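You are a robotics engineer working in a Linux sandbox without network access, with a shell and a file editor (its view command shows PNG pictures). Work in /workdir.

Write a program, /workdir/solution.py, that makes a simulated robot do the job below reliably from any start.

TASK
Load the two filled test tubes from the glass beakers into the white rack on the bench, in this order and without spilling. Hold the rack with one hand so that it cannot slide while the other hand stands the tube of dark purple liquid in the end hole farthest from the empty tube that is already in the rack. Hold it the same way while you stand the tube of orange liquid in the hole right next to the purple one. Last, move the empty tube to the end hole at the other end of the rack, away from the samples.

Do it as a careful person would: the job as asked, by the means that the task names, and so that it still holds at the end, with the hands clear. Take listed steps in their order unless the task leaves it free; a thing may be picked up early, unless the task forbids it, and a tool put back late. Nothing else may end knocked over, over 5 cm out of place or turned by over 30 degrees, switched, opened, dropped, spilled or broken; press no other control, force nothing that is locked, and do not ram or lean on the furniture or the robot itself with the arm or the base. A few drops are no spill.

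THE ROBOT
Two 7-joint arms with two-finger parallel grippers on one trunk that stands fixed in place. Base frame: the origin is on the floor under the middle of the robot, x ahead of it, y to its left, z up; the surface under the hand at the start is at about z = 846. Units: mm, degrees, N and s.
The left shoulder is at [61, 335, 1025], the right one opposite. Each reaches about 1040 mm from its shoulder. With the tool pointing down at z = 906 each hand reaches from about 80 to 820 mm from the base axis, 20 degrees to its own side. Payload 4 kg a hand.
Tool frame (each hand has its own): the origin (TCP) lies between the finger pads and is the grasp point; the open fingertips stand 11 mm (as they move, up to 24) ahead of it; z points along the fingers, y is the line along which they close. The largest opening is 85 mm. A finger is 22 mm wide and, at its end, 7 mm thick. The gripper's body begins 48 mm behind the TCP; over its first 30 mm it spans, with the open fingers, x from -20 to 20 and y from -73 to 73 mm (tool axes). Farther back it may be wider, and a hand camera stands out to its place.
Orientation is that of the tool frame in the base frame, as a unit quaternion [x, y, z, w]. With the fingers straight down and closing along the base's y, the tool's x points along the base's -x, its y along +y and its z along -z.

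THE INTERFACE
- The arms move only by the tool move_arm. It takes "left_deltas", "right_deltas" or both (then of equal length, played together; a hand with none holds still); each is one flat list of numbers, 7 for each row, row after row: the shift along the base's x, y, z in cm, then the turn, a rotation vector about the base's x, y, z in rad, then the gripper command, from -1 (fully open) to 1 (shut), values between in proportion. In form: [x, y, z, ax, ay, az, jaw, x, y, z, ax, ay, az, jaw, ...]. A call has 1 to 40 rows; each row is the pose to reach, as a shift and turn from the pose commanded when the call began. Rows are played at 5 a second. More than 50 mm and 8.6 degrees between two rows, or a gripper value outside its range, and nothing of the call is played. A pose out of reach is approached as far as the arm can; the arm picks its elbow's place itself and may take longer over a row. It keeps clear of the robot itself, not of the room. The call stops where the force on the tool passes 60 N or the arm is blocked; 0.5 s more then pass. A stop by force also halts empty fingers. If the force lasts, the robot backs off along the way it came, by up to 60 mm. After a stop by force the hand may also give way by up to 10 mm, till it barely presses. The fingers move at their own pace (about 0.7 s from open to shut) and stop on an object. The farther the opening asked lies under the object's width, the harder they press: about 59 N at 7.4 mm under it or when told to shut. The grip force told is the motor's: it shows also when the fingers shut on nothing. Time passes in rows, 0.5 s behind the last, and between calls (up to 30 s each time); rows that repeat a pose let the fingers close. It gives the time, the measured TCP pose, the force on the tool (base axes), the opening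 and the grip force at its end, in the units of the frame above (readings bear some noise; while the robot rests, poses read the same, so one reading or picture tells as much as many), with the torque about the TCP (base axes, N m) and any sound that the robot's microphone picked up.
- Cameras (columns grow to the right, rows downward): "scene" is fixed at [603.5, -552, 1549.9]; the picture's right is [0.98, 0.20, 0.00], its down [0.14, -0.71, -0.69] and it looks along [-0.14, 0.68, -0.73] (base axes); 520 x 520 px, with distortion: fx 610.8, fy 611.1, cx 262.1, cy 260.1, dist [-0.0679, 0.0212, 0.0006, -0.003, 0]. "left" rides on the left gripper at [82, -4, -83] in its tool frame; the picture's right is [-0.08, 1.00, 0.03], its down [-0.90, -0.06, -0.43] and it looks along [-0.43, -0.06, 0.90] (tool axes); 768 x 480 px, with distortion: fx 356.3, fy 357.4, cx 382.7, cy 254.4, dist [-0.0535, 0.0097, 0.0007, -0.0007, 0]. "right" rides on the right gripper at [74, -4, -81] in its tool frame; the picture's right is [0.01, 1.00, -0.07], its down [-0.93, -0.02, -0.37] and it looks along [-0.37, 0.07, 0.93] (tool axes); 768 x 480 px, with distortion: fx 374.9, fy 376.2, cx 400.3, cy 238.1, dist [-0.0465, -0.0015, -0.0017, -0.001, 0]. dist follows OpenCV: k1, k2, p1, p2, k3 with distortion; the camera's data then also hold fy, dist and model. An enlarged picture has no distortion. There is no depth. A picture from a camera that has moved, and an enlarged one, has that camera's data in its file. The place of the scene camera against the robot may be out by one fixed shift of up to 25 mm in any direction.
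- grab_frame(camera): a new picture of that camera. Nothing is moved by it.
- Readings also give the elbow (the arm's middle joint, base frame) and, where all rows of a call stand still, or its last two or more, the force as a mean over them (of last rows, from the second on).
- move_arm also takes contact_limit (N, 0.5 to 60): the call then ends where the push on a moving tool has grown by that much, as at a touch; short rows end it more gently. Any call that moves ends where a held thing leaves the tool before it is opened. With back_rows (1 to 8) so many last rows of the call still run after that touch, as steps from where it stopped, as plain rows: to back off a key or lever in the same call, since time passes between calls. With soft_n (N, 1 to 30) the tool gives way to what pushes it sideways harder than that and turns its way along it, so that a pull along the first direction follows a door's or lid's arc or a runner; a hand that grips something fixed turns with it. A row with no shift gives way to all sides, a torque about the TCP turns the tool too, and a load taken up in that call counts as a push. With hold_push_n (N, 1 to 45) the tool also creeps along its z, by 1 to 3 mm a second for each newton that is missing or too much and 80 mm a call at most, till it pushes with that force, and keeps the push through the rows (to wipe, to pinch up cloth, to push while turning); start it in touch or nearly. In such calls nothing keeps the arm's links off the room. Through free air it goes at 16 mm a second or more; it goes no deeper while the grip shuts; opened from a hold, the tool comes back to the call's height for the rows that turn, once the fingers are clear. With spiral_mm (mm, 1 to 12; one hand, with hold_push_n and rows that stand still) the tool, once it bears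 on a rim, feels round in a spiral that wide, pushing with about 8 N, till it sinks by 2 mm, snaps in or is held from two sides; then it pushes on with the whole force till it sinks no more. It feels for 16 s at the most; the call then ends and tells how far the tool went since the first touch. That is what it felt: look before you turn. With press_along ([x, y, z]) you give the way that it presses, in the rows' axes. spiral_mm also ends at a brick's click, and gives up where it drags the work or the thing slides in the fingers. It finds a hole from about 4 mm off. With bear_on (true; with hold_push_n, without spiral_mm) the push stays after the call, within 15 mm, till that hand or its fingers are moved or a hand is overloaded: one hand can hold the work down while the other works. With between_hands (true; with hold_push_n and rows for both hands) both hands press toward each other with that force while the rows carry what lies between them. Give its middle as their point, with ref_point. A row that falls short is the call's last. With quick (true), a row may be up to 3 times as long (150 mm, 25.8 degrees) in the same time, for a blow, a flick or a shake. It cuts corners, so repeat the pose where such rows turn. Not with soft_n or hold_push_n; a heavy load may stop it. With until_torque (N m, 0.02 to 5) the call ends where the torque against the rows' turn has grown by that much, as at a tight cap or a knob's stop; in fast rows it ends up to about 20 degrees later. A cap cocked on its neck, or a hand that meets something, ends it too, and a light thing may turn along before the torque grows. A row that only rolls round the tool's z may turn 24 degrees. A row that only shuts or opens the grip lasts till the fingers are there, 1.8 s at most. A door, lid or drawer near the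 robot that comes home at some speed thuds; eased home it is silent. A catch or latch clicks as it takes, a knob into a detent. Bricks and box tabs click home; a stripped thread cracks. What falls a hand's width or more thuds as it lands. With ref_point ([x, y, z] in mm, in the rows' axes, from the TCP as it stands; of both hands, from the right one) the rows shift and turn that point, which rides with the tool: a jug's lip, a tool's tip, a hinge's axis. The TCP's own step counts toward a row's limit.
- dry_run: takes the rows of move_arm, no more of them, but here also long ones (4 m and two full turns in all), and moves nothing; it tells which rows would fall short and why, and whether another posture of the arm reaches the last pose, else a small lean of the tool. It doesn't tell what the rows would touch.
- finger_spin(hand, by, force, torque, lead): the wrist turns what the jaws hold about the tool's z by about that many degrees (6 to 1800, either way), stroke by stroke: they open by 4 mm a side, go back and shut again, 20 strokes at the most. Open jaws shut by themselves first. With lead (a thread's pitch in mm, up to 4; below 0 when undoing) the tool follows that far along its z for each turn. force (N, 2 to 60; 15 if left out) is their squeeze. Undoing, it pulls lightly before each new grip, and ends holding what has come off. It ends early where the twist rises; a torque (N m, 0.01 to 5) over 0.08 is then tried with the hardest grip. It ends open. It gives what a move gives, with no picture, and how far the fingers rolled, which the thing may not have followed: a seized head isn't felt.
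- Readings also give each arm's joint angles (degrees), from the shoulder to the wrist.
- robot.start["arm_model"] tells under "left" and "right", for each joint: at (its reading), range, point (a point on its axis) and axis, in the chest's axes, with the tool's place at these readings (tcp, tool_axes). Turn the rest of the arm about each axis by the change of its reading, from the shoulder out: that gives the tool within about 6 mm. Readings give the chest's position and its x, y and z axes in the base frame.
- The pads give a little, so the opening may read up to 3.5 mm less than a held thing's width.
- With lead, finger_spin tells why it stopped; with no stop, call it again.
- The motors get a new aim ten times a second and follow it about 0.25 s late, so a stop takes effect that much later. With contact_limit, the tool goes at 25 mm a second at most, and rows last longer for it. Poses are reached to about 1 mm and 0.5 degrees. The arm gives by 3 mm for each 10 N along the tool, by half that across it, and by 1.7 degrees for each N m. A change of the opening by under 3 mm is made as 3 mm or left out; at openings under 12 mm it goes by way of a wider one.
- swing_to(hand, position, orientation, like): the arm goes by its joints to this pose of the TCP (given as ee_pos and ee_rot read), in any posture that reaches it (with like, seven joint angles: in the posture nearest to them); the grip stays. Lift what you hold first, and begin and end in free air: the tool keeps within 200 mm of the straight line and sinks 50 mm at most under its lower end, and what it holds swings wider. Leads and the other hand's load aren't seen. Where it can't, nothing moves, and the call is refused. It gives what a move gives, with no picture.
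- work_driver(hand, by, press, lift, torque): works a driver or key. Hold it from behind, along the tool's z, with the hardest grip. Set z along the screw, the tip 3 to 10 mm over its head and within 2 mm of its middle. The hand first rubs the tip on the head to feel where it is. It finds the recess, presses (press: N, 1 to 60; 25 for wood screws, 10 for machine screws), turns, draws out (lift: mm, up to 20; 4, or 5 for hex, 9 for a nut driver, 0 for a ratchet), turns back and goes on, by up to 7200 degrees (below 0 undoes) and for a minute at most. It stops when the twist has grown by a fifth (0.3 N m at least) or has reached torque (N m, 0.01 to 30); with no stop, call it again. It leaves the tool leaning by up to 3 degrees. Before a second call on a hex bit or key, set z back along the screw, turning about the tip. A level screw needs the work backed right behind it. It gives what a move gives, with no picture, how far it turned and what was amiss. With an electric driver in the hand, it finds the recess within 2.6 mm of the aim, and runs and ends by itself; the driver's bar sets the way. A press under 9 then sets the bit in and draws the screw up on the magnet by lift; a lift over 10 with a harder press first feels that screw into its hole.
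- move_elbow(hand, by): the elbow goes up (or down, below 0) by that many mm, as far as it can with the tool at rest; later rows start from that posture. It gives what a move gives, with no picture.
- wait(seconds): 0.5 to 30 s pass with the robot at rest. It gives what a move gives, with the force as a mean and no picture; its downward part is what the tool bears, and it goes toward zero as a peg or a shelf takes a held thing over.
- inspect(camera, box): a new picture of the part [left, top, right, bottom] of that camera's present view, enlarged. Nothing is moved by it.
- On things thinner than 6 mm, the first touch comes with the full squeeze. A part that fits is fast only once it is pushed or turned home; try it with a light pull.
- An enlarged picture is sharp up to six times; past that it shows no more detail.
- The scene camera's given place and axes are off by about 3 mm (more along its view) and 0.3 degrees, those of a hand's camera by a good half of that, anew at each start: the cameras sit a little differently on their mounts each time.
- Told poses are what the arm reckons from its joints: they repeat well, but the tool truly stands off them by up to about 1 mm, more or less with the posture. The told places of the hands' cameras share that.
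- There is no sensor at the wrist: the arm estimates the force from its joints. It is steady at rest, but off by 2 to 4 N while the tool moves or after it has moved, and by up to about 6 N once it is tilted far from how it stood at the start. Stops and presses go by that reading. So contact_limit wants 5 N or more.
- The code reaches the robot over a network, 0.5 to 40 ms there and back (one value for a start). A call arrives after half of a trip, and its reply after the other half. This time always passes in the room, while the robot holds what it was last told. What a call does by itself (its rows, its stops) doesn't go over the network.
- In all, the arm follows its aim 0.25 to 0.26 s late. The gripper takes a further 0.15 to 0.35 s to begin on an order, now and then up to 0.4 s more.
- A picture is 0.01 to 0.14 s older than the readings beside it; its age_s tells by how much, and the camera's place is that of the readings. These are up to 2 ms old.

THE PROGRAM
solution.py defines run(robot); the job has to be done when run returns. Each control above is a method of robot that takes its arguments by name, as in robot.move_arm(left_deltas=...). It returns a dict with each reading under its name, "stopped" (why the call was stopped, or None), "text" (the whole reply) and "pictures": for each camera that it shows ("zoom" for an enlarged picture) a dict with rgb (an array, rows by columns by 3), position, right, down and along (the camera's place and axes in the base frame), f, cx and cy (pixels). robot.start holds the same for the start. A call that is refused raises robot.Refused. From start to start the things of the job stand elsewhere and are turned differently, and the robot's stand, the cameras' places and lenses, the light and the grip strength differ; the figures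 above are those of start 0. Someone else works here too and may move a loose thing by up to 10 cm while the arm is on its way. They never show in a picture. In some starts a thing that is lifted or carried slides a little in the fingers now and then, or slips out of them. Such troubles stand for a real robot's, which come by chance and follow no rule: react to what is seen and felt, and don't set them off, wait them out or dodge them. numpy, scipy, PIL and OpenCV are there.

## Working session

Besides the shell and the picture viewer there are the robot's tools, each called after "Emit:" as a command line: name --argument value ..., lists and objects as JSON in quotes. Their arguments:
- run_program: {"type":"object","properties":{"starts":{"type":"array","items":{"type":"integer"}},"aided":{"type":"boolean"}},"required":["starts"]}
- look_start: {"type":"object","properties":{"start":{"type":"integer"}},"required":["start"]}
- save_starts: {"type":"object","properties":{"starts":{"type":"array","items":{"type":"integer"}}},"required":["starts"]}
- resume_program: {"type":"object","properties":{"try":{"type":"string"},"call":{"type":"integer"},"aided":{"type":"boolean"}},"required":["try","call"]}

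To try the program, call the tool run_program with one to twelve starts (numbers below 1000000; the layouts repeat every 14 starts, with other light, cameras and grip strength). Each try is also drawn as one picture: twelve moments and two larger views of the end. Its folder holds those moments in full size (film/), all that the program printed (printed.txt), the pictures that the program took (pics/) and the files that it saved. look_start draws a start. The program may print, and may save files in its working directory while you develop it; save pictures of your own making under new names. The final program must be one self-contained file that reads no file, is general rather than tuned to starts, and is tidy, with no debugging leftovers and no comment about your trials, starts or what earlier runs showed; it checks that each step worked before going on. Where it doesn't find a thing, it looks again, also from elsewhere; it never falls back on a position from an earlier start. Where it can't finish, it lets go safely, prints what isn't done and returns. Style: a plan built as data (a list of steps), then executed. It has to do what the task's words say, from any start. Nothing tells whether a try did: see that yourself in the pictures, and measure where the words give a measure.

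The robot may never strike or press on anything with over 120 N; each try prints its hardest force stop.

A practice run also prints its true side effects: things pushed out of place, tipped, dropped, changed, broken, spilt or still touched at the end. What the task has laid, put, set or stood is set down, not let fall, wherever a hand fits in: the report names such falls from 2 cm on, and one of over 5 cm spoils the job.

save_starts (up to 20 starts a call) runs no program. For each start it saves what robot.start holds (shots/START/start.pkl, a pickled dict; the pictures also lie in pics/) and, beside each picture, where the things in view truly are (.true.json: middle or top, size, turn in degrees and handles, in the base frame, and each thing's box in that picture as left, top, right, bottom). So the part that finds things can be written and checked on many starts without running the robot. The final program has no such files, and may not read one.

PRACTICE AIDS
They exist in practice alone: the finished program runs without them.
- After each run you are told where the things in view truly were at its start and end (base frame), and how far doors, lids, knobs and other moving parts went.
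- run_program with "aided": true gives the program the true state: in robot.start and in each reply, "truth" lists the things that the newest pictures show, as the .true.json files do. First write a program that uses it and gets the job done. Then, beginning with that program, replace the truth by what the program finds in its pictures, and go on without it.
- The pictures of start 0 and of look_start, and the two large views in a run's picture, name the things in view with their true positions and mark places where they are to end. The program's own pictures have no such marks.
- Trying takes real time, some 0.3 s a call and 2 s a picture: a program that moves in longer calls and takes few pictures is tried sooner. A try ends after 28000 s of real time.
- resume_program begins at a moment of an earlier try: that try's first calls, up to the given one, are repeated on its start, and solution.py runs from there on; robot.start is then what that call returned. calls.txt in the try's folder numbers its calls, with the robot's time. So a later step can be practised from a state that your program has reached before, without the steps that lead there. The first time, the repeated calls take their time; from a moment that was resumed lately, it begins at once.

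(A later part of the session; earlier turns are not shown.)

```bash
cd /workdir && cat src/50_robot.py src/60_job.py dev/hooks.py dev/lib.py dev/build.sh
```

```text
# ---------------------------------------------------------------- driving the robot

PLINTH = [np.array(list(product((-60, 185), (y, y + 60), (800, 900))), float) for y in range(-480, 480, 60)]


class Rig:
    """The robot's controls in terms of poses, openings and masked pictures."""

    def __init__(self, robot):
        self.robot = robot
        self.readings = robot.start
        self.arms = {hand: Arm(robot.start, hand) for hand in HANDS}
        self.aim = {hand: np.zeros(6) for hand in HANDS}
        self.aim = {hand: self.pose(hand) for hand in HANDS}
        self.opening = dict.fromkeys(HANDS, FULL_GAP)
        self.mounts = {hand: np.zeros(6) for hand in HANDS}

    def pose(self, hand):
        frame = Rotation.from_quat(self.readings[f"{hand}_ee_rot"]).as_matrix()
        return to_pose(self.readings[f"{hand}_ee_pos"], frame, self.aim[hand][3])

    def gap(self, hand):
        return self.readings[f"{hand}_finger_gap"]

    def joints(self, hand):
        return np.array(self.readings[f"{hand}_joint angles"], float)

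    def balls(self, hand):
        """An arm and its hand as they stand now, with the trunk."""
        return np.concatenate([hand_balls(self.pose(hand), self.gap(hand)),
                               self.arms[hand].balls(self.joints(hand))[0], TRUNK])

    def play(self, paths, **options):
        """Play equally long lists of poses, one for each moving hand; tells why it stopped, or None."""
        for first in range(0, len(next(iter(paths.values()))), 40):
            parts = {hand: np.array(path[first:first + 40]) for hand, path in paths.items()}
            for hand, poses in parts.items():
                turns = Rotation.from_matrix(frames(poses) @ frames(self.aim[hand]).T).as_rotvec()
                jaws = np.full(len(poses), 1 - 2 * self.opening[hand] / FULL_GAP)
                rows = np.c_[(poses[:, :3] - self.aim[hand][:3]) / 10, turns, jaws]
                options[f"{hand}_deltas"] = rows.ravel().tolist()
            self.readings = self.robot.move_arm(**options)
            for hand, poses in parts.items():
                self.aim[hand] = poses[-1]
                lag = self.pose(hand) - poses[-1]
                arrived = not self.readings["stopped"] and np.abs(lag).max() < 3
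                self.aim[hand] = poses[-1] + lag * (0.5 if arrived else 1.0)
            if self.readings["stopped"]:
                return self.readings["stopped"]
        return None

    def move(self, hand, *corners, step=28.0, **options):
        return self.play({hand: resample(np.array([self.aim[hand], *corners]), step=step)}, **options)

    def move_together(self, goals):
        routes = {hand: np.array([self.aim[hand], goal]) for hand, goal in goals.items()}
        count = max(len(resample(route, step=32.0)) for route in routes.values())
        return self.play({hand: resample(route, count=count) for hand, route in routes.items()})

    def settle(self, hand, pose):
        """Go to a nearby pose and work off what is left of the error."""
        for _ in range(4):
            self.move(hand, pose, step=8.0)
            if np.abs((self.pose(hand) - pose) * [1, 1, 0.5, 3, 3, 3]).max() < 0.7:
                break

    def swing(self, hand, pose):
        """Go to a pose by the joints, ending with the elbow up and the wrist mid-range."""
        self.readings = self.robot.swing_to(
            hand=hand, position=pose[:3].tolist(), like=READY_JOINTS,
            orientation=Rotation.from_matrix(frames(pose)).as_quat().tolist())
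        self.aim[hand] = pose
        self.aim[hand] = self.pose(hand)

    def set_jaws(self, hand, opening):
        self.opening[hand] = opening
        self.play({hand: [self.aim[hand]] * 3})
        return self.gap(hand)

    def look(self, camera):
        view = View(self.robot.grab_frame(camera=camera)["pictures"][camera], camera)
        if camera in HANDS:
            view.remount(self.mounts[camera])
        return self.masked(view)

    def masked(self, view):
        view.hide(PLINTH)
        for hand in HANDS:
            view.hide(hand_solids(self.pose(hand), self.gap(hand), 1.0 if hand == view.camera else 5.0))
        return view


# ---------------------------------------------------------------- the job

SAFE_HEIGHT = 1230.0
SURVEY_RISE = 355.0
# Where the hands look from, in pairs: x, y, yaw and tilt of the left and of the right hand.
STATIONS = [((400, 230, -10, 28), (370, -190, 12, 28)),
            ((340, 90, -35, 36), (400, -340, -15, 42)),
            ((530, 60, 10, 30), (520, -340, 30, 28)),
            ((600, 220, -50, 28), (610, -190, 50, 28)),
            ((540, 350, -5, 28), (580, -50, 5, 32)),
            ((420, 330, 30, 40), (440, -70, 45, 42))]
GOAL_HOLES = {"purple": 0, "orange": 1, "empty": HOLES - 1}


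def station_poses(station, z):
    return {hand: np.array([x, y, z, yaw, tilt, 0.0]) for hand, (x, y, yaw, tilt) in zip(HANDS, station)}


class Job:
    """What is known of the bench, and the steps that the plan is made of."""

    def __init__(self, robot):
        self.rig = Rig(robot)
        self.rack = None
        self.tubes = {}
        self.beakers = []
        self.clutter = np.zeros((0, 4))
        self.holder = None
        self.loads = dict.fromkeys(HANDS)

    # -- what is where

    def obstacles(self, hand, without=()):
        things = [tube.balls() for name, tube in self.tubes.items() if name not in without]
        things += [beaker.balls() for beaker in self.beakers]
        things += [] if "rack" in without else [self.rack.balls()]
        return Obstacles(np.concatenate(things), self.clutter, self.rig.balls(OTHER[hand]))

    def seat(self, hole):
        """A tube as it stands in a hole."""
        return Tube(np.r_[self.rack.hole(hole)[:2], self.rack.mouth_height], UP, self.rack.scale)

    def transfer(self, hand, name):
        tube = self.tubes[name]
        edge = max([self.rack.z] + [beaker.rim[2] for beaker in self.beakers if apart(beaker.rim, tube.tip) < 45])
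        obstacles = self.obstacles(hand, without=(name,))
        earlier = [self.seat(hole).balls() for hole in GOAL_HOLES.values() if hole < GOAL_HOLES[name]]
        obstacles = replace(obstacles, things=np.concatenate([obstacles.things, *earlier]))
        return Transfer(self.rig.arms[hand], tube, edge + 22 - tube.tip[2], self.seat(GOAL_HOLES[name]),
                        self.rack, obstacles)

    def travel(self, hand, goal, without=()):
        """Take a hand, with what it holds, to a pose by a clear route."""
        rig = self.rig
        cost, route, _ = best_route(rig.arms[hand], rig.joints(hand), rig.aim[hand], goal, rig.gap(hand),
                                    self.loads[hand], self.obstacles(hand, without), self.rack.bench)
        note('route',hand,cost,route)
        if cost >= BLOCKED:
            raise Setback(f"there is no clear route for the {hand} hand")
        stopped = rig.move(hand, *route[1:], step=20.0 if self.loads[hand] else 28.0)
        if stopped or np.abs(rig.pose(hand) - goal).max() > 6:
            raise Setback(f"the {hand} hand did not arrive: {stopped}")

    # -- steps

    def get_ready(self):
        rig = self.rig
        rig.move_together({hand: at_height(rig.aim[hand], SAFE_HEIGHT) for hand in HANDS})
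        for hand, pose in station_poses(STATIONS[0], SAFE_HEIGHT).items():
            rig.swing(hand, shifted(pose, [0, 50 * SIDE[hand], 0]))

    def find_rack(self):
        """Look from high up until two pictures agree on the rack, which also tells the bench's height."""
        sightings = []
        for station in STATIONS:
            self.rig.move_together(station_poses(station, SAFE_HEIGHT))
            for hand in HANDS:
                view = self.rig.look(hand)
                seen = search_rack(view, view.origin[2] - np.geomspace(310, 660, 20), 1.0)
                if seen:
                    self.rack = next(filter(None, (cross_sightings((view, seen), other) for other in sightings)), None)
                    if self.rack:
                        return
                    sightings.append((view, seen))
        raise Setback("the rack was not found")

    def survey(self):
        rig, views = self.rig, []
        for station in STATIONS:
            rig.move_together(station_poses(station, self.rack.bench + SURVEY_RISE))
            views += [rig.look(hand) for hand in HANDS]
        self.rack, mounts = adjust_rack(views, self.rack)
        for view in views:
            view.remount(mounts[view.camera])
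        rig.mounts = mounts
        self.beakers = find_beakers(views, self.rack)
        tubes = [Tube(mouth, UP, self.rack.scale) for mouth in find_mouths(views, self.rack)]
        racked = [tube for tube in tubes if self.rack.covers(tube.mouth, 0)]
        filled = [tube for tube in tubes if any(apart(tube.mouth, b.rim) < b.radius for b in self.beakers)]
        tints = [liquid_tint(views, tube) for tube in filled]
        note('survey',self.rack,mounts,self.beakers,[t.mouth for t in tubes],tints)
        if len(racked) != 1 or len(filled) != 2:
            raise Setback("the tubes were not found")
        order = np.argsort([tint[2] - tint[0] for tint in tints])
        self.tubes = {"purple": filled[order[0]], "orange": filled[order[1]], "empty": racked[0]}
        self.beakers = [b for b in self.beakers if any(apart(tube.mouth, b.rim) < b.radius for tube in filled)]
        if self.rack.local(racked[0].mouth)[0] < 0:
            self.rack = replace(self.rack, yaw=self.rack.yaw + 180)
        self.clutter = find_clutter(views, self.rack, self.beakers)

    def hold_rack(self):
        rig, options = self.rig, []
        for holder in HANDS:
            worker = OTHER[holder]
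            transfers = [self.transfer(worker, name) for name in ("purple", "orange")]
            poses, dislike = rack_grasps(rig.arms[holder], self.rack)
            obstacles = self.obstacles(holder, without=("rack",))
            lanes = [string_of_balls(self.rack.hole(hole) + 25 * UP, self.rack.hole(hole) + 180 * UP, 14, 12) for hole in (0, 1)]
            obstacles = replace(obstacles, things=np.concatenate([obstacles.things, *lanes]), robot=TRUNK)
            stances = Stances(rig.arms[holder], poses, 70, RACK_GAP, obstacles)
            for pose, arm, cost in zip(poses, stances.arms, stances.cost_beside(obstacles) + dislike):
                if cost < BLOCKED:
                    beside = replace(obstacles, robot=np.concatenate([hand_balls(pose, RACK_WIDTH), arm, TRUNK]))
                    ways = [transfer.ranked(beside, 1)[0][0] for transfer in transfers]
                    options.append((cost + sum(ways), holder, pose, cost, ways))
        options.sort(key=lambda option: option[0])
        note('holds',*options[:4])
        cost, hand, grasp = options[0][:3]
        if cost >= BLOCKED:
            raise Setback("there is no room to hold the rack")
        self.park(OTHER[hand])
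        rig.opening[hand] = RACK_GAP
        self.travel(hand, shifted(grasp, 70 * UP))
        seen = sight_rack(rig.look(hand), self.rack)
        note('seen',seen)
        if not seen:
            raise Setback("the rack is not where it was")
        grasp = grasp + np.r_[seen.place(self.rack.local(grasp[:3])) - grasp[:3], seen.yaw - self.rack.yaw, 0, 0]
        rig.settle(hand, shifted(grasp, 45 * UP))
        if rig.move(hand, grasp, step=5.0, contact_limit=12):
            raise Setback("the hand met something on its way to the rack")
        rig.settle(hand, grasp)
        width = RACK_WIDTH * self.rack.scale
        if abs(rig.set_jaws(hand, width - 6) - width) > 4:
            raise Setback("the rack is not in the grip")
        self.holder = hand

    def park(self, hand):
        self.travel(hand, np.array([380, 330 * SIDE[hand], self.rack.bench + SURVEY_RISE, 0, 25, 0.0]))

    def let_go_of_rack(self):
        hand, self.holder = self.holder, None
        self.rig.set_jaws(hand, RACK_GAP)
        self.rig.move(hand, shifted(self.rig.aim[hand], 70 * UP), step=12.0)
        self.park(hand)

    def stand_tube(self, name):
        rig, ways = self.rig, []
        for hand in HANDS:
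            if hand != self.holder:
                transfer = self.transfer(hand, name)
                ways += [(*way, hand, transfer) for way in transfer.ranked(self.obstacles(hand), 3)]
        cost, grip, place, pick, hand, transfer = min(ways, key=lambda way: way[0])
        note('way',name,cost,grip,pick,place,hand)
        if cost >= BLOCKED:
            raise Setback(f"there is no room to move the {name} tube")
        tube = self.tubes[name]
        rig.opening[hand] = TUBE_GAP
        self.travel(hand, shifted(pick, 65 * UP))
        mouth = sight_mouth(rig.look(hand), tube.mouth, tube.scale, 12)
        note('mouth',mouth,tube.mouth)
        if mouth is None:
            raise Setback(f"the {name} tube is not where it was")
        tube = replace(tube, mouth=mouth)
        pick = grip.pose(tube, pick[3])
        rig.move(hand, shifted(pick, 50 * UP), step=10.0)
        if rig.move(hand, pick, step=5.0, contact_limit=8):
            raise Setback("the hand met something on its way to the tube")
        rig.settle(hand, pick)
        note('mouth2',sight_mouth(rig.look(hand), tube.mouth, tube.scale, 6))
        if abs(rig.set_jaws(hand, 0.0) - 2 * TUBE_RADIUS * tube.scale) > 4:
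            raise Setback("the tube is not in the grip")
        rig.look(hand)
        held = tube.in_tool(rig.pose(hand))
        self.loads[hand] = held = Tube(held.mouth * [1, 0, 1], unit(held.axis * [1, 0, 1]), held.scale)
        del self.tubes[name]
        if rig.move(hand, shifted(pick, transfer.lift * UP), step=12.0):
            raise Setback("lift stopped")
        self.travel(hand, shifted(place, transfer.rise * UP))
        seen = sight_rack(rig.look(hand), self.rack)
        note('seen',seen)
        rig.look(OTHER[hand])
        extra(self, hand)
        hole = (seen or self.rack).hole(GOAL_HOLES[name])
        hover = shifted(place, hole + HOVER * UP - held.from_tool(place).tip)
        rig.settle(hand, hover)
        rig.move(hand, shifted(hover, -(transfer.rise + 6) * UP), step=4.0, contact_limit=8)
        short = held.from_tool(rig.pose(hand)).mouth[2] - self.rack.mouth_height
        note('short',short)
        if short > 12:
            raise Setback("the tube did not go in")
        rig.set_jaws(hand, RELEASE_GAP)
        self.loads[hand] = None
        self.tubes[name] = self.seat(GOAL_HOLES[name])
        rig.move(hand, shifted(rig.aim[hand], 65 * UP), step=12.0)
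        note('placed',sight_mouth(rig.look(hand), self.tubes[name].mouth, tube.scale, 9), self.tubes[name].mouth)


PLAN = [
    ("raise the hands", Job.get_ready, ()),
    ("find the rack", Job.find_rack, ()),
    ("find the tubes", Job.survey, ()),
    ("hold the rack", Job.hold_rack, ()),
    ("stand the purple tube in the far end hole", Job.stand_tube, ("purple",)),
    ("stand the orange tube next to it", Job.stand_tube, ("orange",)),
    ("let go of the rack", Job.let_go_of_rack, ()),
    ("move the empty tube to the other end hole", Job.stand_tube, ("empty",)),
]


def run(robot):
    job = Job(robot)
    for title, step, arguments in PLAN:
        try:
            note('==',title)
            step(job, *arguments)
        except Setback as e:
            note('FAIL',e); print("not done:", title, e)
            for c in ('left','right','scene'): job.rig.look(c)
            return
import pickle as _pk, time as _time, re as _re
np.set_printoptions(precision=2,suppress=True,linewidth=250)
_n=[0]
def note(*a):
    s=' '.join(str(x) for x in a).replace('np.float64','').replace('array','').replace('\n',' ')
    s=_re.sub(r'(\.\d\d\d)\d+',r'\1',_re.sub(r' +',' ',s))
    open('log.txt','a').write(s+'\n')
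def _truth(o):
    return [(t['name'][-4:],*[int(c) for c in t['centre']],t['tilt'])+((t['yaw'],) if 'rack' in t['name'] else ()) for t in o.get('truth',[]) if t['name'].startswith('test tube')]
class _Spy:
    def __init__(s,r): s._r=r; s.start=r.start; s.Refused=r.Refused; s.last=r.start; s.tr=[]
    def __getattr__(s,name):
        f=getattr(s._r,name)
        def g(**kw):
            _n[0]+=1
            try: o=f(**kw)
            except s.Refused as e: note('  #',_n[0],name,'REFUSED',e); raise
            if 'time' in o: s.last=o
            tr=_truth(o); ch=[t for t in tr if t not in s.tr]; s.tr=tr or s.tr
            hs=[h for h in HANDS if h+'_deltas' in kw or kw.get('hand')==h]
            note('  #',_n[0],name,kw.get('camera',''),o.get('time',''),*[(h[0],o[h+'_ee_pos'],o[h+'_finger_gap'],o[h+'_force']) for h in hs if 'time' in o],o.get('stopped') or '',ch or '',
                 *[l for l in o['text'].split('\n') if not _re.match('(left|right)[_ ][efwj]|time|chest|taken|stopped|[0-9.]+ times',l)])
            if name in('grab_frame','inspect'):
                with open('looks.pkl','ab') as fh: _pk.dump((_n[0],list(o['pictures'])[0],{k:v for k,v in s.last.items() if k not in('pictures','truth','text')},o.get('truth')),fh)
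            return o
        return g
_run=run
def run(robot):
    _pk.dump({k:v for k,v in robot.start.items() if k!='pictures'},open('start.pkl','wb'))
    t=_time.process_time(); _run(_Spy(robot)); note('cpu',_time.process_time()-t)
def extra(job,hand):
    v=View(job.rig.robot.start['pictures']['scene'],'scene'); c=v.project(job.rack.top+30*UP); r=130/v.pixel_size(job.rack.top)
    job.rig.robot.inspect(camera='scene',box=[int(x) for x in np.clip([c[0]-r,c[1]-r,c[0]+r,c[1]+r],0,519)])
import glob,json,pickle,sys,time,os
sys.path.insert(0,'/workdir/dev')
from mont import mont
for _f in sorted(glob.glob('/workdir/src/*.py')): exec(compile(open(_f).read(),_f,'exec'))
def loadpic(f):
    p=json.load(open(f[:-4]+'.json')); p['rgb']=cv2.imread(f)[:,:,::-1]; return p
def loadview(f): return View(loadpic(f),f.split('_')[-1][:-4])
np.set_printoptions(precision=2,suppress=True,linewidth=200)
def posefrom(l,h): return to_pose(l[h+'_ee_pos'],Rotation.from_quat(l[h+'_ee_rot']).as_matrix(),0)
def survey(s):
    T,out=pickle.load(open(f'/workdir/runs/005_start{s}/truth.pkl','rb')); V=[]
    for f,(t,l) in zip(sorted(glob.glob(f'/workdir/runs/005_start{s}/pics/*.png'))[3:],out):
        v=loadview(f)
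        for h in HANDS: v.hide(hand_solids(posefrom(l,h),l[h+'_finger_gap'],1.5))
        V.append(v)
    allT={(t['name'],tuple(t.get('centre',[0]))):t for tt,l in out for t in tt}
    return V,T,list(allT.values())
def rgb8(v): return (np.exp(v.rgb)-25).clip(0,255).astype(np.uint8)[:,:,::-1].copy()
cd /workdir; cat src/*.py > solution.py; [ "$1" = final ] || cat dev/hooks.py >> solution.py; python3 -c "import solution"
```

```bash
cd /workdir && ls runs/ runs/006_start3 && cut -c1-330 runs/006_start3/log.txt
```

```text
runs/:
002_start0
003_start3
004_start6
005_start0
005_start12
005_start4
005_start8
005_start9
006_start3
006_start9

runs/006_start3:
calls.txt
film
film.png
log.txt
looks.pkl
pics
printed.txt
solution.py
start.pkl
== raise the hands
 # 1 move_arm 1.4 ('l', [404.5, 219.0, 1229.9], 85.3, [0.1, 2.2, -0.5]) ('r', [438.4, -135.1, 1229.9], 85.3, [-0.6, 0.2, -1.4]) [('rack', 478, 67, 883, 0, 81.0), ('tube', 625, 16, 926, 0), ('tube', 602, -122, 926, 0), ('tube', 480, 80, 927, 0)]
 # 2 swing_to 9.8 ('l', [400.3, 280.3, 1230.3], 85.3, [0.9, -0.3, -0.3]) 
 # 3 swing_to 17.9 ('r', [370.1, -240.2, 1230.1], 85.3, [0.6, 1.0, -0.9]) 
== find the rack
 # 4 move_arm 18.8 ('l', [400.1, 229.4, 1230.1], 85.3, [0.7, 0.6, 0.3]) ('r', [370.6, -189.6, 1229.5], 85.3, [-0.2, 1.3, -3.0]) 
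 # 5 grab_frame left 
 # 6 grab_frame right 
== find the tubes
 # 7 move_arm 22.1 ('l', [399.4, 230.2, 1197.0], 85.3, [-0.3, 1.5, 1.9]) ('r', [369.5, -190.4, 1198.1], 85.3, [-1.0, 0.5, -1.4]) 
 # 8 grab_frame left 
 # 9 grab_frame right 
 # 10 move_arm 23.8 ('l', [339.3, 90.0, 1198.2], 85.3, [1.1, 1.1, 0.5]) ('r', [399.1, -340.1, 1198.0], 85.3, [0.6, 2.3, -1.8]) 
 # 11 grab_frame left 
 # 12 grab_frame right 
 # 13 move_arm 25.9 ('l', [530.4, 59.6, 1197.2], 85.3, [0.7, 0.0, -0.2]) ('r', [521.0, -339.8, 1198.4], 85.3, [-0.7, 1.3, -1.9]) 
 # 14 grab_frame left 
 # 15 grab_frame right 
 # 16 move_arm 28.8 ('l', [599.3, 219.1, 1198.9], 85.3, [0.9, 1.1, -0.1]) ('r', [609.5, -190.1, 1198.2], 85.3, [0.4, 1.8, -1.1]) 
 # 17 grab_frame left 
 # 18 grab_frame right 
 # 19 move_arm 31.4 ('l', [541.4, 350.2, 1197.8], 85.3, [0.5, 0.8, -0.1]) ('r', [580.0, -50.2, 1197.2], 85.3, [-0.9, 0.0, -1.3]) 
 # 20 grab_frame left 
 # 21 grab_frame right 
 # 22 move_arm 34.1 ('l', [419.5, 330.9, 1198.4], 85.3, [-0.1, 1.5, -0.6]) ('r', [440.3, -69.8, 1197.8], 85.3, [-0.3, 1.0, -2.1]) 
 # 23 grab_frame left 
 # 24 grab_frame right 
survey Rack(x=(477.273), y=(66.856), z=(921.416), yaw=(81.242), scale=(1.044)) {'left': ([ 0.57, 1.29, -0.9 , -0. , -0. , 0. ]), 'right': ([ 0. , -0.83, 0.26, -0. , 0. , -0. ])} [Beaker(rim=([ 602. , -122. , 935.08]), radius=(36.5)), Beaker(rim=([624. , 16. , 935.08]), radius=(36.5)), Beaker(rim=([476. , 340. , 931.08]), radius=
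== hold the rack
holds ((0.558), 'right', ([464.26, -17.63, 911.64, 81.24, 60. , 0. ]), (0.345), [(0.057), (0.155)]) ((0.969), 'right', ([464.28, -17.47, 911.89, -98.76, -55. , 0. ]), (0.769), [(0.088), (0.111)]) ((0.998), 'right', ([464.34, -17.09, 912.35, -98.76, -45. , 0. ]), (0.586), [(0.262), (0.149)]) ((1.042), 'right', ([464.23, -17.83, 9
route left 2.556 [[ 419.75 330.45 1198.18 30.13 40.04 -0.03] [ 419.75 330.45 1198.18 30.13 40.04 -0.03] [ 402.94 410.26 1283.08 18.08 34.03 -0.02] [ 384.57 313.7 1283.08 4.52 27.26 -0. ] [ 380. 330. 1283.08 0. 25. 0. ] [ 380. 330. 1198.08 0. 25. 0. ]]
 # 25 move_arm 52.1 ('l', [380.0, 330.2, 1198.1], 85.3, [-1.0, 0.7, 0.9]) 
route right 0.375 [[ 440.15 -69.9 1197.88 44.93 41.97 -0.04] [ 440.15 -69.9 1197.88 44.93 41.97 -0.04] [ 449.79 -48.99 1111.38 59.46 49.18 -0.02] [ 454.93 -37.85 1093.08 75.8 57.3 -0.01] [ 464.26 -17.63 981.64 81.24 60. 0. ] [ 464.26 -17.63 981.64 81.24 60. 0. ]]
 # 26 move_arm 55.0 ('r', [464.0, -16.9, 981.5], 74.5, [-0.4, 2.1, -0.5]) 
 # 27 grab_frame right 
seen Rack(x=(477.334), y=(68.312), z=(921.416), yaw=(81.400), scale=(1.044))
 # 28 move_arm 56.3 ('r', [464.6, -15.8, 956.8], 74.5, [1.2, 2.6, -2.5]) 
 # 29 move_arm 57.0 ('r', [464.7, -15.9, 957.2], 74.5, [1.5, 2.6, -2.5]) 
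 # 30 move_arm 57.7 ('r', [464.9, -16.9, 956.5], 74.5, [0.7, 1.2, -1.5]) 
 # 31 move_arm 58.4 ('r', [464.8, -16.9, 956.4], 74.5, [0.6, 1.1, -1.5]) 
 # 32 move_arm 60.7 ('r', [463.8, -15.8, 911.5], 74.5, [-1.0, 2.4, -0.9]) 
 # 33 move_arm 61.4 ('r', [464.9, -16.1, 911.6], 74.5, [-1.6, 1.3, -0.4]) 
 # 34 move_arm 62.1 ('r', [464.8, -16.1, 911.5], 74.5, [-1.6, 1.1, -0.6]) 
 # 35 move_arm 62.8 ('r', [464.8, -16.1, 911.5], 74.5, [-1.6, 1.2, -0.5]) 
 # 36 move_arm 63.5 ('r', [464.0, -16.3, 912.4], 74.5, [0.0, 1.7, -2.1]) 
 # 37 move_arm 65.4 ('r', [464.0, -16.4, 912.5], 45.6, [0.2, 2.6, -1.6]) [('rack', 479, 67, 883, 0, 81.0), ('tube', 481, 80, 927, 0)] left_mean force: [-1.23, 1.89, -0.03] right_mean force: [-0.07, 1.83, -1.81]
== stand the purple tube in the far end hole
way purple 0.079 Grip(tilt=28, lead=0) [623.98 18.61 987.83 -89.53 28. 0. ] [467.33 2.33 987.83 -98.76 28. 0. ] left
route left 0.702 [[ 380. 330.1 1198.09 -0.06 24.85 0.01] [ 380. 330.1 1198.09 -0.06 24.85 0.01] [ 477.59 205.5 1139.99 -35.85 26.11 0.01] [ 580.81 73.71 1074.62 -76.11 27.53 0. ] [ 623.98 18.61 1052.83 -89.53 28. 0. ] [ 623.98 18.61 1052.83 -89.53 28. 0. ]]
 # 38 move_arm 69.8 ('l', [624.1, 18.7, 1052.0], 44.5, [-0.1, 0.8, -0.3]) [('rack', 478, 67, 883, 0, 81.0), ('tube', 480, 80, 927, 0)]
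 # 39 grab_frame left 
mouth [ 623.6 16. 1003.93] [ 624. 16. 1003.93]
 # 40 move_arm 70.8 ('l', [624.0, 18.9, 1038.1], 44.5, [1.2, 0.1, 0.3]) 
 # 41 move_arm 73.5 ('l', [623.9, 18.7, 987.4], 44.5, [0.3, -1.6, 0.9]) 
 # 42 move_arm 74.3 ('l', [623.5, 18.6, 987.9], 44.5, [0.4, -1.3, 0.8]) [('tube', 480, 81, 927, 0)]
 # 43 move_arm 75.0 ('l', [623.4, 18.3, 988.2], 44.5, [0.7, -0.7, 0.8]) [('tube', 481, 81, 927, 0)]
 # 44 move_arm 75.7 ('l', [623.5, 19.1, 987.7], 44.5, [0.6, -0.9, 0.7]) [('tube', 481, 80, 927, 0)]
 # 45 grab_frame left 
mouth2 [ 623.6 16.8 1003.93]
 # 46 move_arm 77.6 ('l', [623.5, 19.1, 987.6], 19.0, [0.7, -0.8, 0.8]) [('tube', 624, 16, 926, 0)] left_mean force: [0.73, -0.77, 0.71] right_mean force: [-0.44, 1.92, -0.61]
 # 47 grab_frame left 
 # 48 move_arm 80.1 ('l', [623.6, 18.7, 1098.5], 19.0, [1.1, 0.6, -1.2]) [('tube', 624, 15, 1037, 0), ('tube', 480, 80, 927, 0)]
route left 0.419 [[ 623.59 18.65 1098.07 -89.54 28.16 -0.06] [ 623.59 18.65 1098.07 -89.54 28.16 -0.06] [ 561.09 12.13 1153.08 -93.23 28.1 -0.03] [ 519.18 7.75 1153.08 -97.37 28.02 -0.01] [ 467.33 2.33 1079.98 -98.76 28. 0. ] [ 467.33 2.33 1079.98 -98.76 28. 0. ]]
 # 49 move_arm 83.0 ('l', [467.2, 2.0, 1079.8], 19.0, [1.7, 1.6, 0.3]) [('tube', 467, -1, 1018, 0), ('tube', 481, 81, 927, 0)]
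 # 50 grab_frame left 
seen Rack(x=(477.398), y=(66.320), z=(921.416), yaw=(81.254), scale=(1.044))
 # 51 grab_frame right [('tube', 480, 81, 927, 0)]
 # 52 inspect scene 
 # 53 move_arm 83.8 ('l', [467.7, 2.7, 1079.8], 19.0, [1.3, 1.1, 0.1]) [('tube', 468, -1, 1018, 0)]
 # 54 move_arm 84.5 ('l', [467.6, 2.6, 1079.8], 19.0, [0.4, 1.2, 0.2]) [('tube', 467, -1, 1018, 0)]
 # 55 move_arm 85.2 ('l', [467.6, 2.6, 1079.8], 19.0, [0.6, 1.1, 0.2]) 
 # 56 move_arm 85.9 ('l', [467.6, 2.9, 1079.7], 19.0, [0.6, 0.7, -0.4]) [('tube', 467, 0, 1018, 0)]
 # 57 move_arm 91.6 ('l', [468.1, 2.8, 987.9], 19.0, [0.3, 2.1, 2.8]) stopped in row 25 (left hand): the force on the tool changed by as much as was asked; the commanded pose now lies on the row's line, as far along as the tool got [('tube', 468, -1, 927, 0)]
short 0.312
 # 58 move_arm 93.1 ('l', [468.1, 2.8, 987.9], 31.6, [0.4, 1.2, 0.3]) [('tube', 480, 80, 927, 0)] left_mean force: [0.41, 1.23, 0.39] right_mean force: [-0.13, 2.13, 0.06]
 # 59 move_arm 94.8 ('l', [467.2, 3.6, 1053.5], 31.6, [-0.3, 0.3, 0.2]) [('tube', 480, 81, 927, 0)]
 # 60 grab_frame left 
placed [ 466.74 0.36 1003.93] [ 466.94 -0.24 1003.93]
== stand the orange tube next to it
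way orange 0.160 Grip(tilt=28, lead=4) [ 599.88 -115.49 987.83 -80.22 28. 0. ] [472.08 33.13 987.83 -98.76 28. 0. ] left
route left 0.402 [[ 467.65 3.2 1053.2 -98.44 27.97 0.01] [ 467.65 3.2 1093.08 -98.44 27.97 0.01] [ 520.54 -44.28 1093.08 -91.15 27.98 0.01] [ 556.49 -76.54 1093.08 -82.95 28. 0. ] [ 599.88 -115.49 1052.83 -80.22 28. 0. ] [ 599.88 -115.49 1052.83 -80.22 28. 0. ]]
 # 61 move_arm 97.9 ('l', [600.0, -115.3, 1052.3], 44.5, [0.8, -0.1, -0.9]) 
 # 62 grab_frame left 
mouth [ 601. -121.2 1003.93] [ 601. -122. 1003.93]
 # 63 move_arm 98.9 ('l', [600.0, -114.5, 1037.2], 44.5, [1.4, -0.6, 0.9]) 
 # 64 move_arm 101.4 ('l', [600.1, -114.6, 988.2], 44.5, [-0.3, 1.5, 0.9]) 
 # 65 move_arm 102.1 ('l', [600.0, -114.8, 987.9], 44.5, [-0.3, 0.8, 1.2]) 
 # 66 grab_frame left 
mouth2 [ 601. -121.2 1003.93]
 # 67 move_arm 104.3 ('l', [600.0, -114.8, 988.2], 19.0, [0.0, 0.7, 1.3]) [('tube', 601, -122, 926, 0)] left_mean force: [-0.19, 0.81, 1.28] right_mean force: [-0.32, 2.14, 0.32]
 # 68 grab_frame left 
 # 69 move_arm 106.9 ('l', [599.0, -115.4, 1097.6], 19.0, [0.2, 0.7, 0.9]) [('tube', 600, -122, 1036, 0)]
route left 0.870 [[ 599.44 -115.05 1097.62 -80.13 28. -0.03] [ 599.44 -115.05 1097.62 -80.13 28. -0.03] [ 548.49 -55.78 1153.08 -87.58 28. -0.02] [ 529.41 60.7 1153.08 -95.96 28. -0. ] [ 472.08 33.13 1079.98 -98.76 28. 0. ] [ 472.08 33.13 1079.98 -98.76 28. 0. ]]
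 # 70 move_arm 110.9 ('l', [471.5, 34.0, 1080.7], 19.0, [0.1, 1.5, -0.2]) [('tube', 471, 27, 1019, 0)]
 # 71 grab_frame left 
seen None
 # 72 grab_frame right [('tube', 471, 27, 1018, 0)]
 # 73 inspect scene 
 # 74 move_arm 111.7 ('l', [472.4, 33.2, 1080.3], 19.0, [0.0, 1.5, -0.6]) [('tube', 472, 26, 1018, 0)]
 # 75 move_arm 117.4 ('l', [472.7, 32.5, 988.3], 19.0, [0.6, 0.9, 0.6]) stopped in row 25 (left hand): the force on the tool changed by as much as was asked; the commanded pose now lies on the row's line, as far along as the tool got [('tube', 468, 0, 927, 0), ('tube', 472, 25, 927, 0)]
short 0.095
 # 76 move_arm 118.9 ('l', [471.6, 32.5, 988.6], 32.3, [0.9, 0.7, 0.2]) [('tube', 468, -1, 927, 0), ('tube', 470, 26, 927, 1)] left_mean force: [0.85, 0.85, 0.39] right_mean force: [-0.45, 1.5, 0.3]
 # 77 move_arm 120.6 ('l', [471.7, 32.6, 1053.9], 32.3, [0.8, 1.9, -1.4]) [('tube', 471, 25, 927, 0)]
 # 78 grab_frame left 
placed [ 471.67 26. 1003.93] [ 471.07 26.6 1003.93]
== let go of the rack
 # 79 move_arm 122.2 ('r', [463.9, -16.3, 912.5], 74.8, [-0.5, 1.0, -0.2]) [('tube', 471, 26, 927, 0)] left_mean force: [0.9, 1.89, -1.52] right_mean force: [-0.53, 1.19, -0.01]
 # 80 move_arm 124.1 ('r', [464.1, -16.1, 982.4], 74.8, [-0.3, 1.5, -1.4]) 
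route right 0.652 [[ 464.06 -16.21 982.39 80.99 59.53 0.24] [ 464.06 -16.21 982.39 80.99 59.53 0.24] [ 430.44 -141.72 1068.67 48.59 45.72 0.15] [ 398.11 -262.38 1165.73 12.15 30.18 0.04] [ 380. -330. 1198.08 0. 25. 0. ] [ 380. -330. 1198.08 0. 25. 0. ]]
 # 81 move_arm 127.6 ('r', [379.5, -329.8, 1198.0], 74.8, [0.6, 0.7, -0.7]) 
== move the empty tube to the other end hole
way empty 0.004 Grip(tilt=20, lead=0) [478.75 78.57 988.14 48.69 20. 0. ] [486.42 132.47 988.14 51.24 20. 0. ] left
route left 0.077 [[ 471.92 32.55 1053.68 -98.85 27.98 0.11] [ 471.92 32.55 1053.68 -98.85 27.98 0.11] [ 474.65 50.96 1053.46 -39.83 24.79 0.07] [ 475.97 59.82 1053.22 26.56 21.2 0.02] [ 478.75 78.57 1053.14 48.69 20. 0. ] [ 478.75 78.57 1053.14 48.69 20. 0. ]]
 # 82 move_arm 133.6 ('l', [478.9, 78.9, 1053.3], 44.5, [-0.9, 1.3, -0.5]) 
 # 83 grab_frame left 
mouth [ 480.8 80. 1003.93] [ 480. 80. 1003.93]
 # 84 move_arm 134.7 ('l', [479.6, 78.6, 1038.0], 44.5, [-0.2, 1.6, 0.6]) 
 # 85 move_arm 137.2 ('l', [480.0, 78.7, 988.2], 44.5, [0.8, 1.0, -0.1]) 
 # 86 move_arm 137.8 ('l', [480.0, 78.8, 988.5], 44.5, [0.7, 1.1, -0.1]) 
 # 87 grab_frame left 
mouth2 [ 480.4 79.6 1003.93]
 # 88 move_arm 139.9 ('l', [479.9, 78.6, 988.6], 18.7, [0.9, 1.2, 2.1]) [('tube', 481, 80, 927, 0)] left_mean force: [0.78, 1.19, 1.27] right_mean force: [-0.49, 0.98, -1.06]
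 # 89 grab_frame left 
 # 90 move_arm 142.0 ('l', [478.7, 78.5, 1084.0], 18.7, [0.8, 1.1, -1.4]) [('tube', 480, 80, 1022, 0)]
route left 0.157 [[ 479.12 78.54 1084.15 48.61 19.94 0.07] [ 479.12 78.54 1084.15 48.61 19.94 0.07] [ 482.04 100.11 1093.08 49.66 19.97 0.04] [ 483.56 111.34 1093.08 50.85 19.99 0.01] [ 486.42 132.47 1080.3 51.24 20. 0. ] [ 486.42 132.47 1080.3 51.24 20. 0. ]]
 # 91 move_arm 143.3 ('l', [486.4, 132.9, 1079.9], 18.7, [-0.1, -0.8, -0.3]) [('tube', 488, 134, 1018, 0)]
 # 92 grab_frame left 
seen None
 # 93 grab_frame right 
 # 94 inspect scene 
 # 95 move_arm 144.1 ('l', [486.3, 132.5, 1080.9], 18.7, [0.1, -0.8, -1.0]) [('tube', 488, 134, 1019, 0)]
 # 96 move_arm 144.8 ('l', [486.3, 132.6, 1081.0], 18.7, [0.1, -0.8, -1.0]) 
 # 97 move_arm 145.5 ('l', [487.1, 131.9, 1080.4], 18.7, [0.6, 0.8, -1.2]) [('tube', 489, 133, 1018, 0)]
 # 98 move_arm 146.2 ('l', [486.5, 133.3, 1081.4], 18.7, [0.5, 0.7, -1.3]) [('tube', 488, 134, 1019, 0)]
 # 99 move_arm 151.9 ('l', [486.5, 132.7, 988.5], 18.7, [0.6, 2.1, 1.4]) stopped in row 25 (left hand): the force on the tool changed by as much as was asked; the commanded pose now lies on the row's line, as far along as the tool got [('tube', 488, 134, 927, 0)]
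short -0.104
 # 100 move_arm 153.4 ('l', [486.5, 132.7, 988.5], 32.0, [0.7, 1.9, 1.1]) [('tube', 487, 133, 927, 1)] left_mean force: [0.66, 1.97, 1.12] right_mean force: [0.04, 1.36, -0.6]
 # 101 move_arm 155.1 ('l', [486.5, 132.7, 1053.6], 32.0, [0.2, 1.7, -1.4]) [('tube', 488, 134, 927, 0)]
 # 102 grab_frame left 
placed [ 487.41 132.95 1003.93] [ 487.61 133.95 1003.93]
cpu 24.309
```

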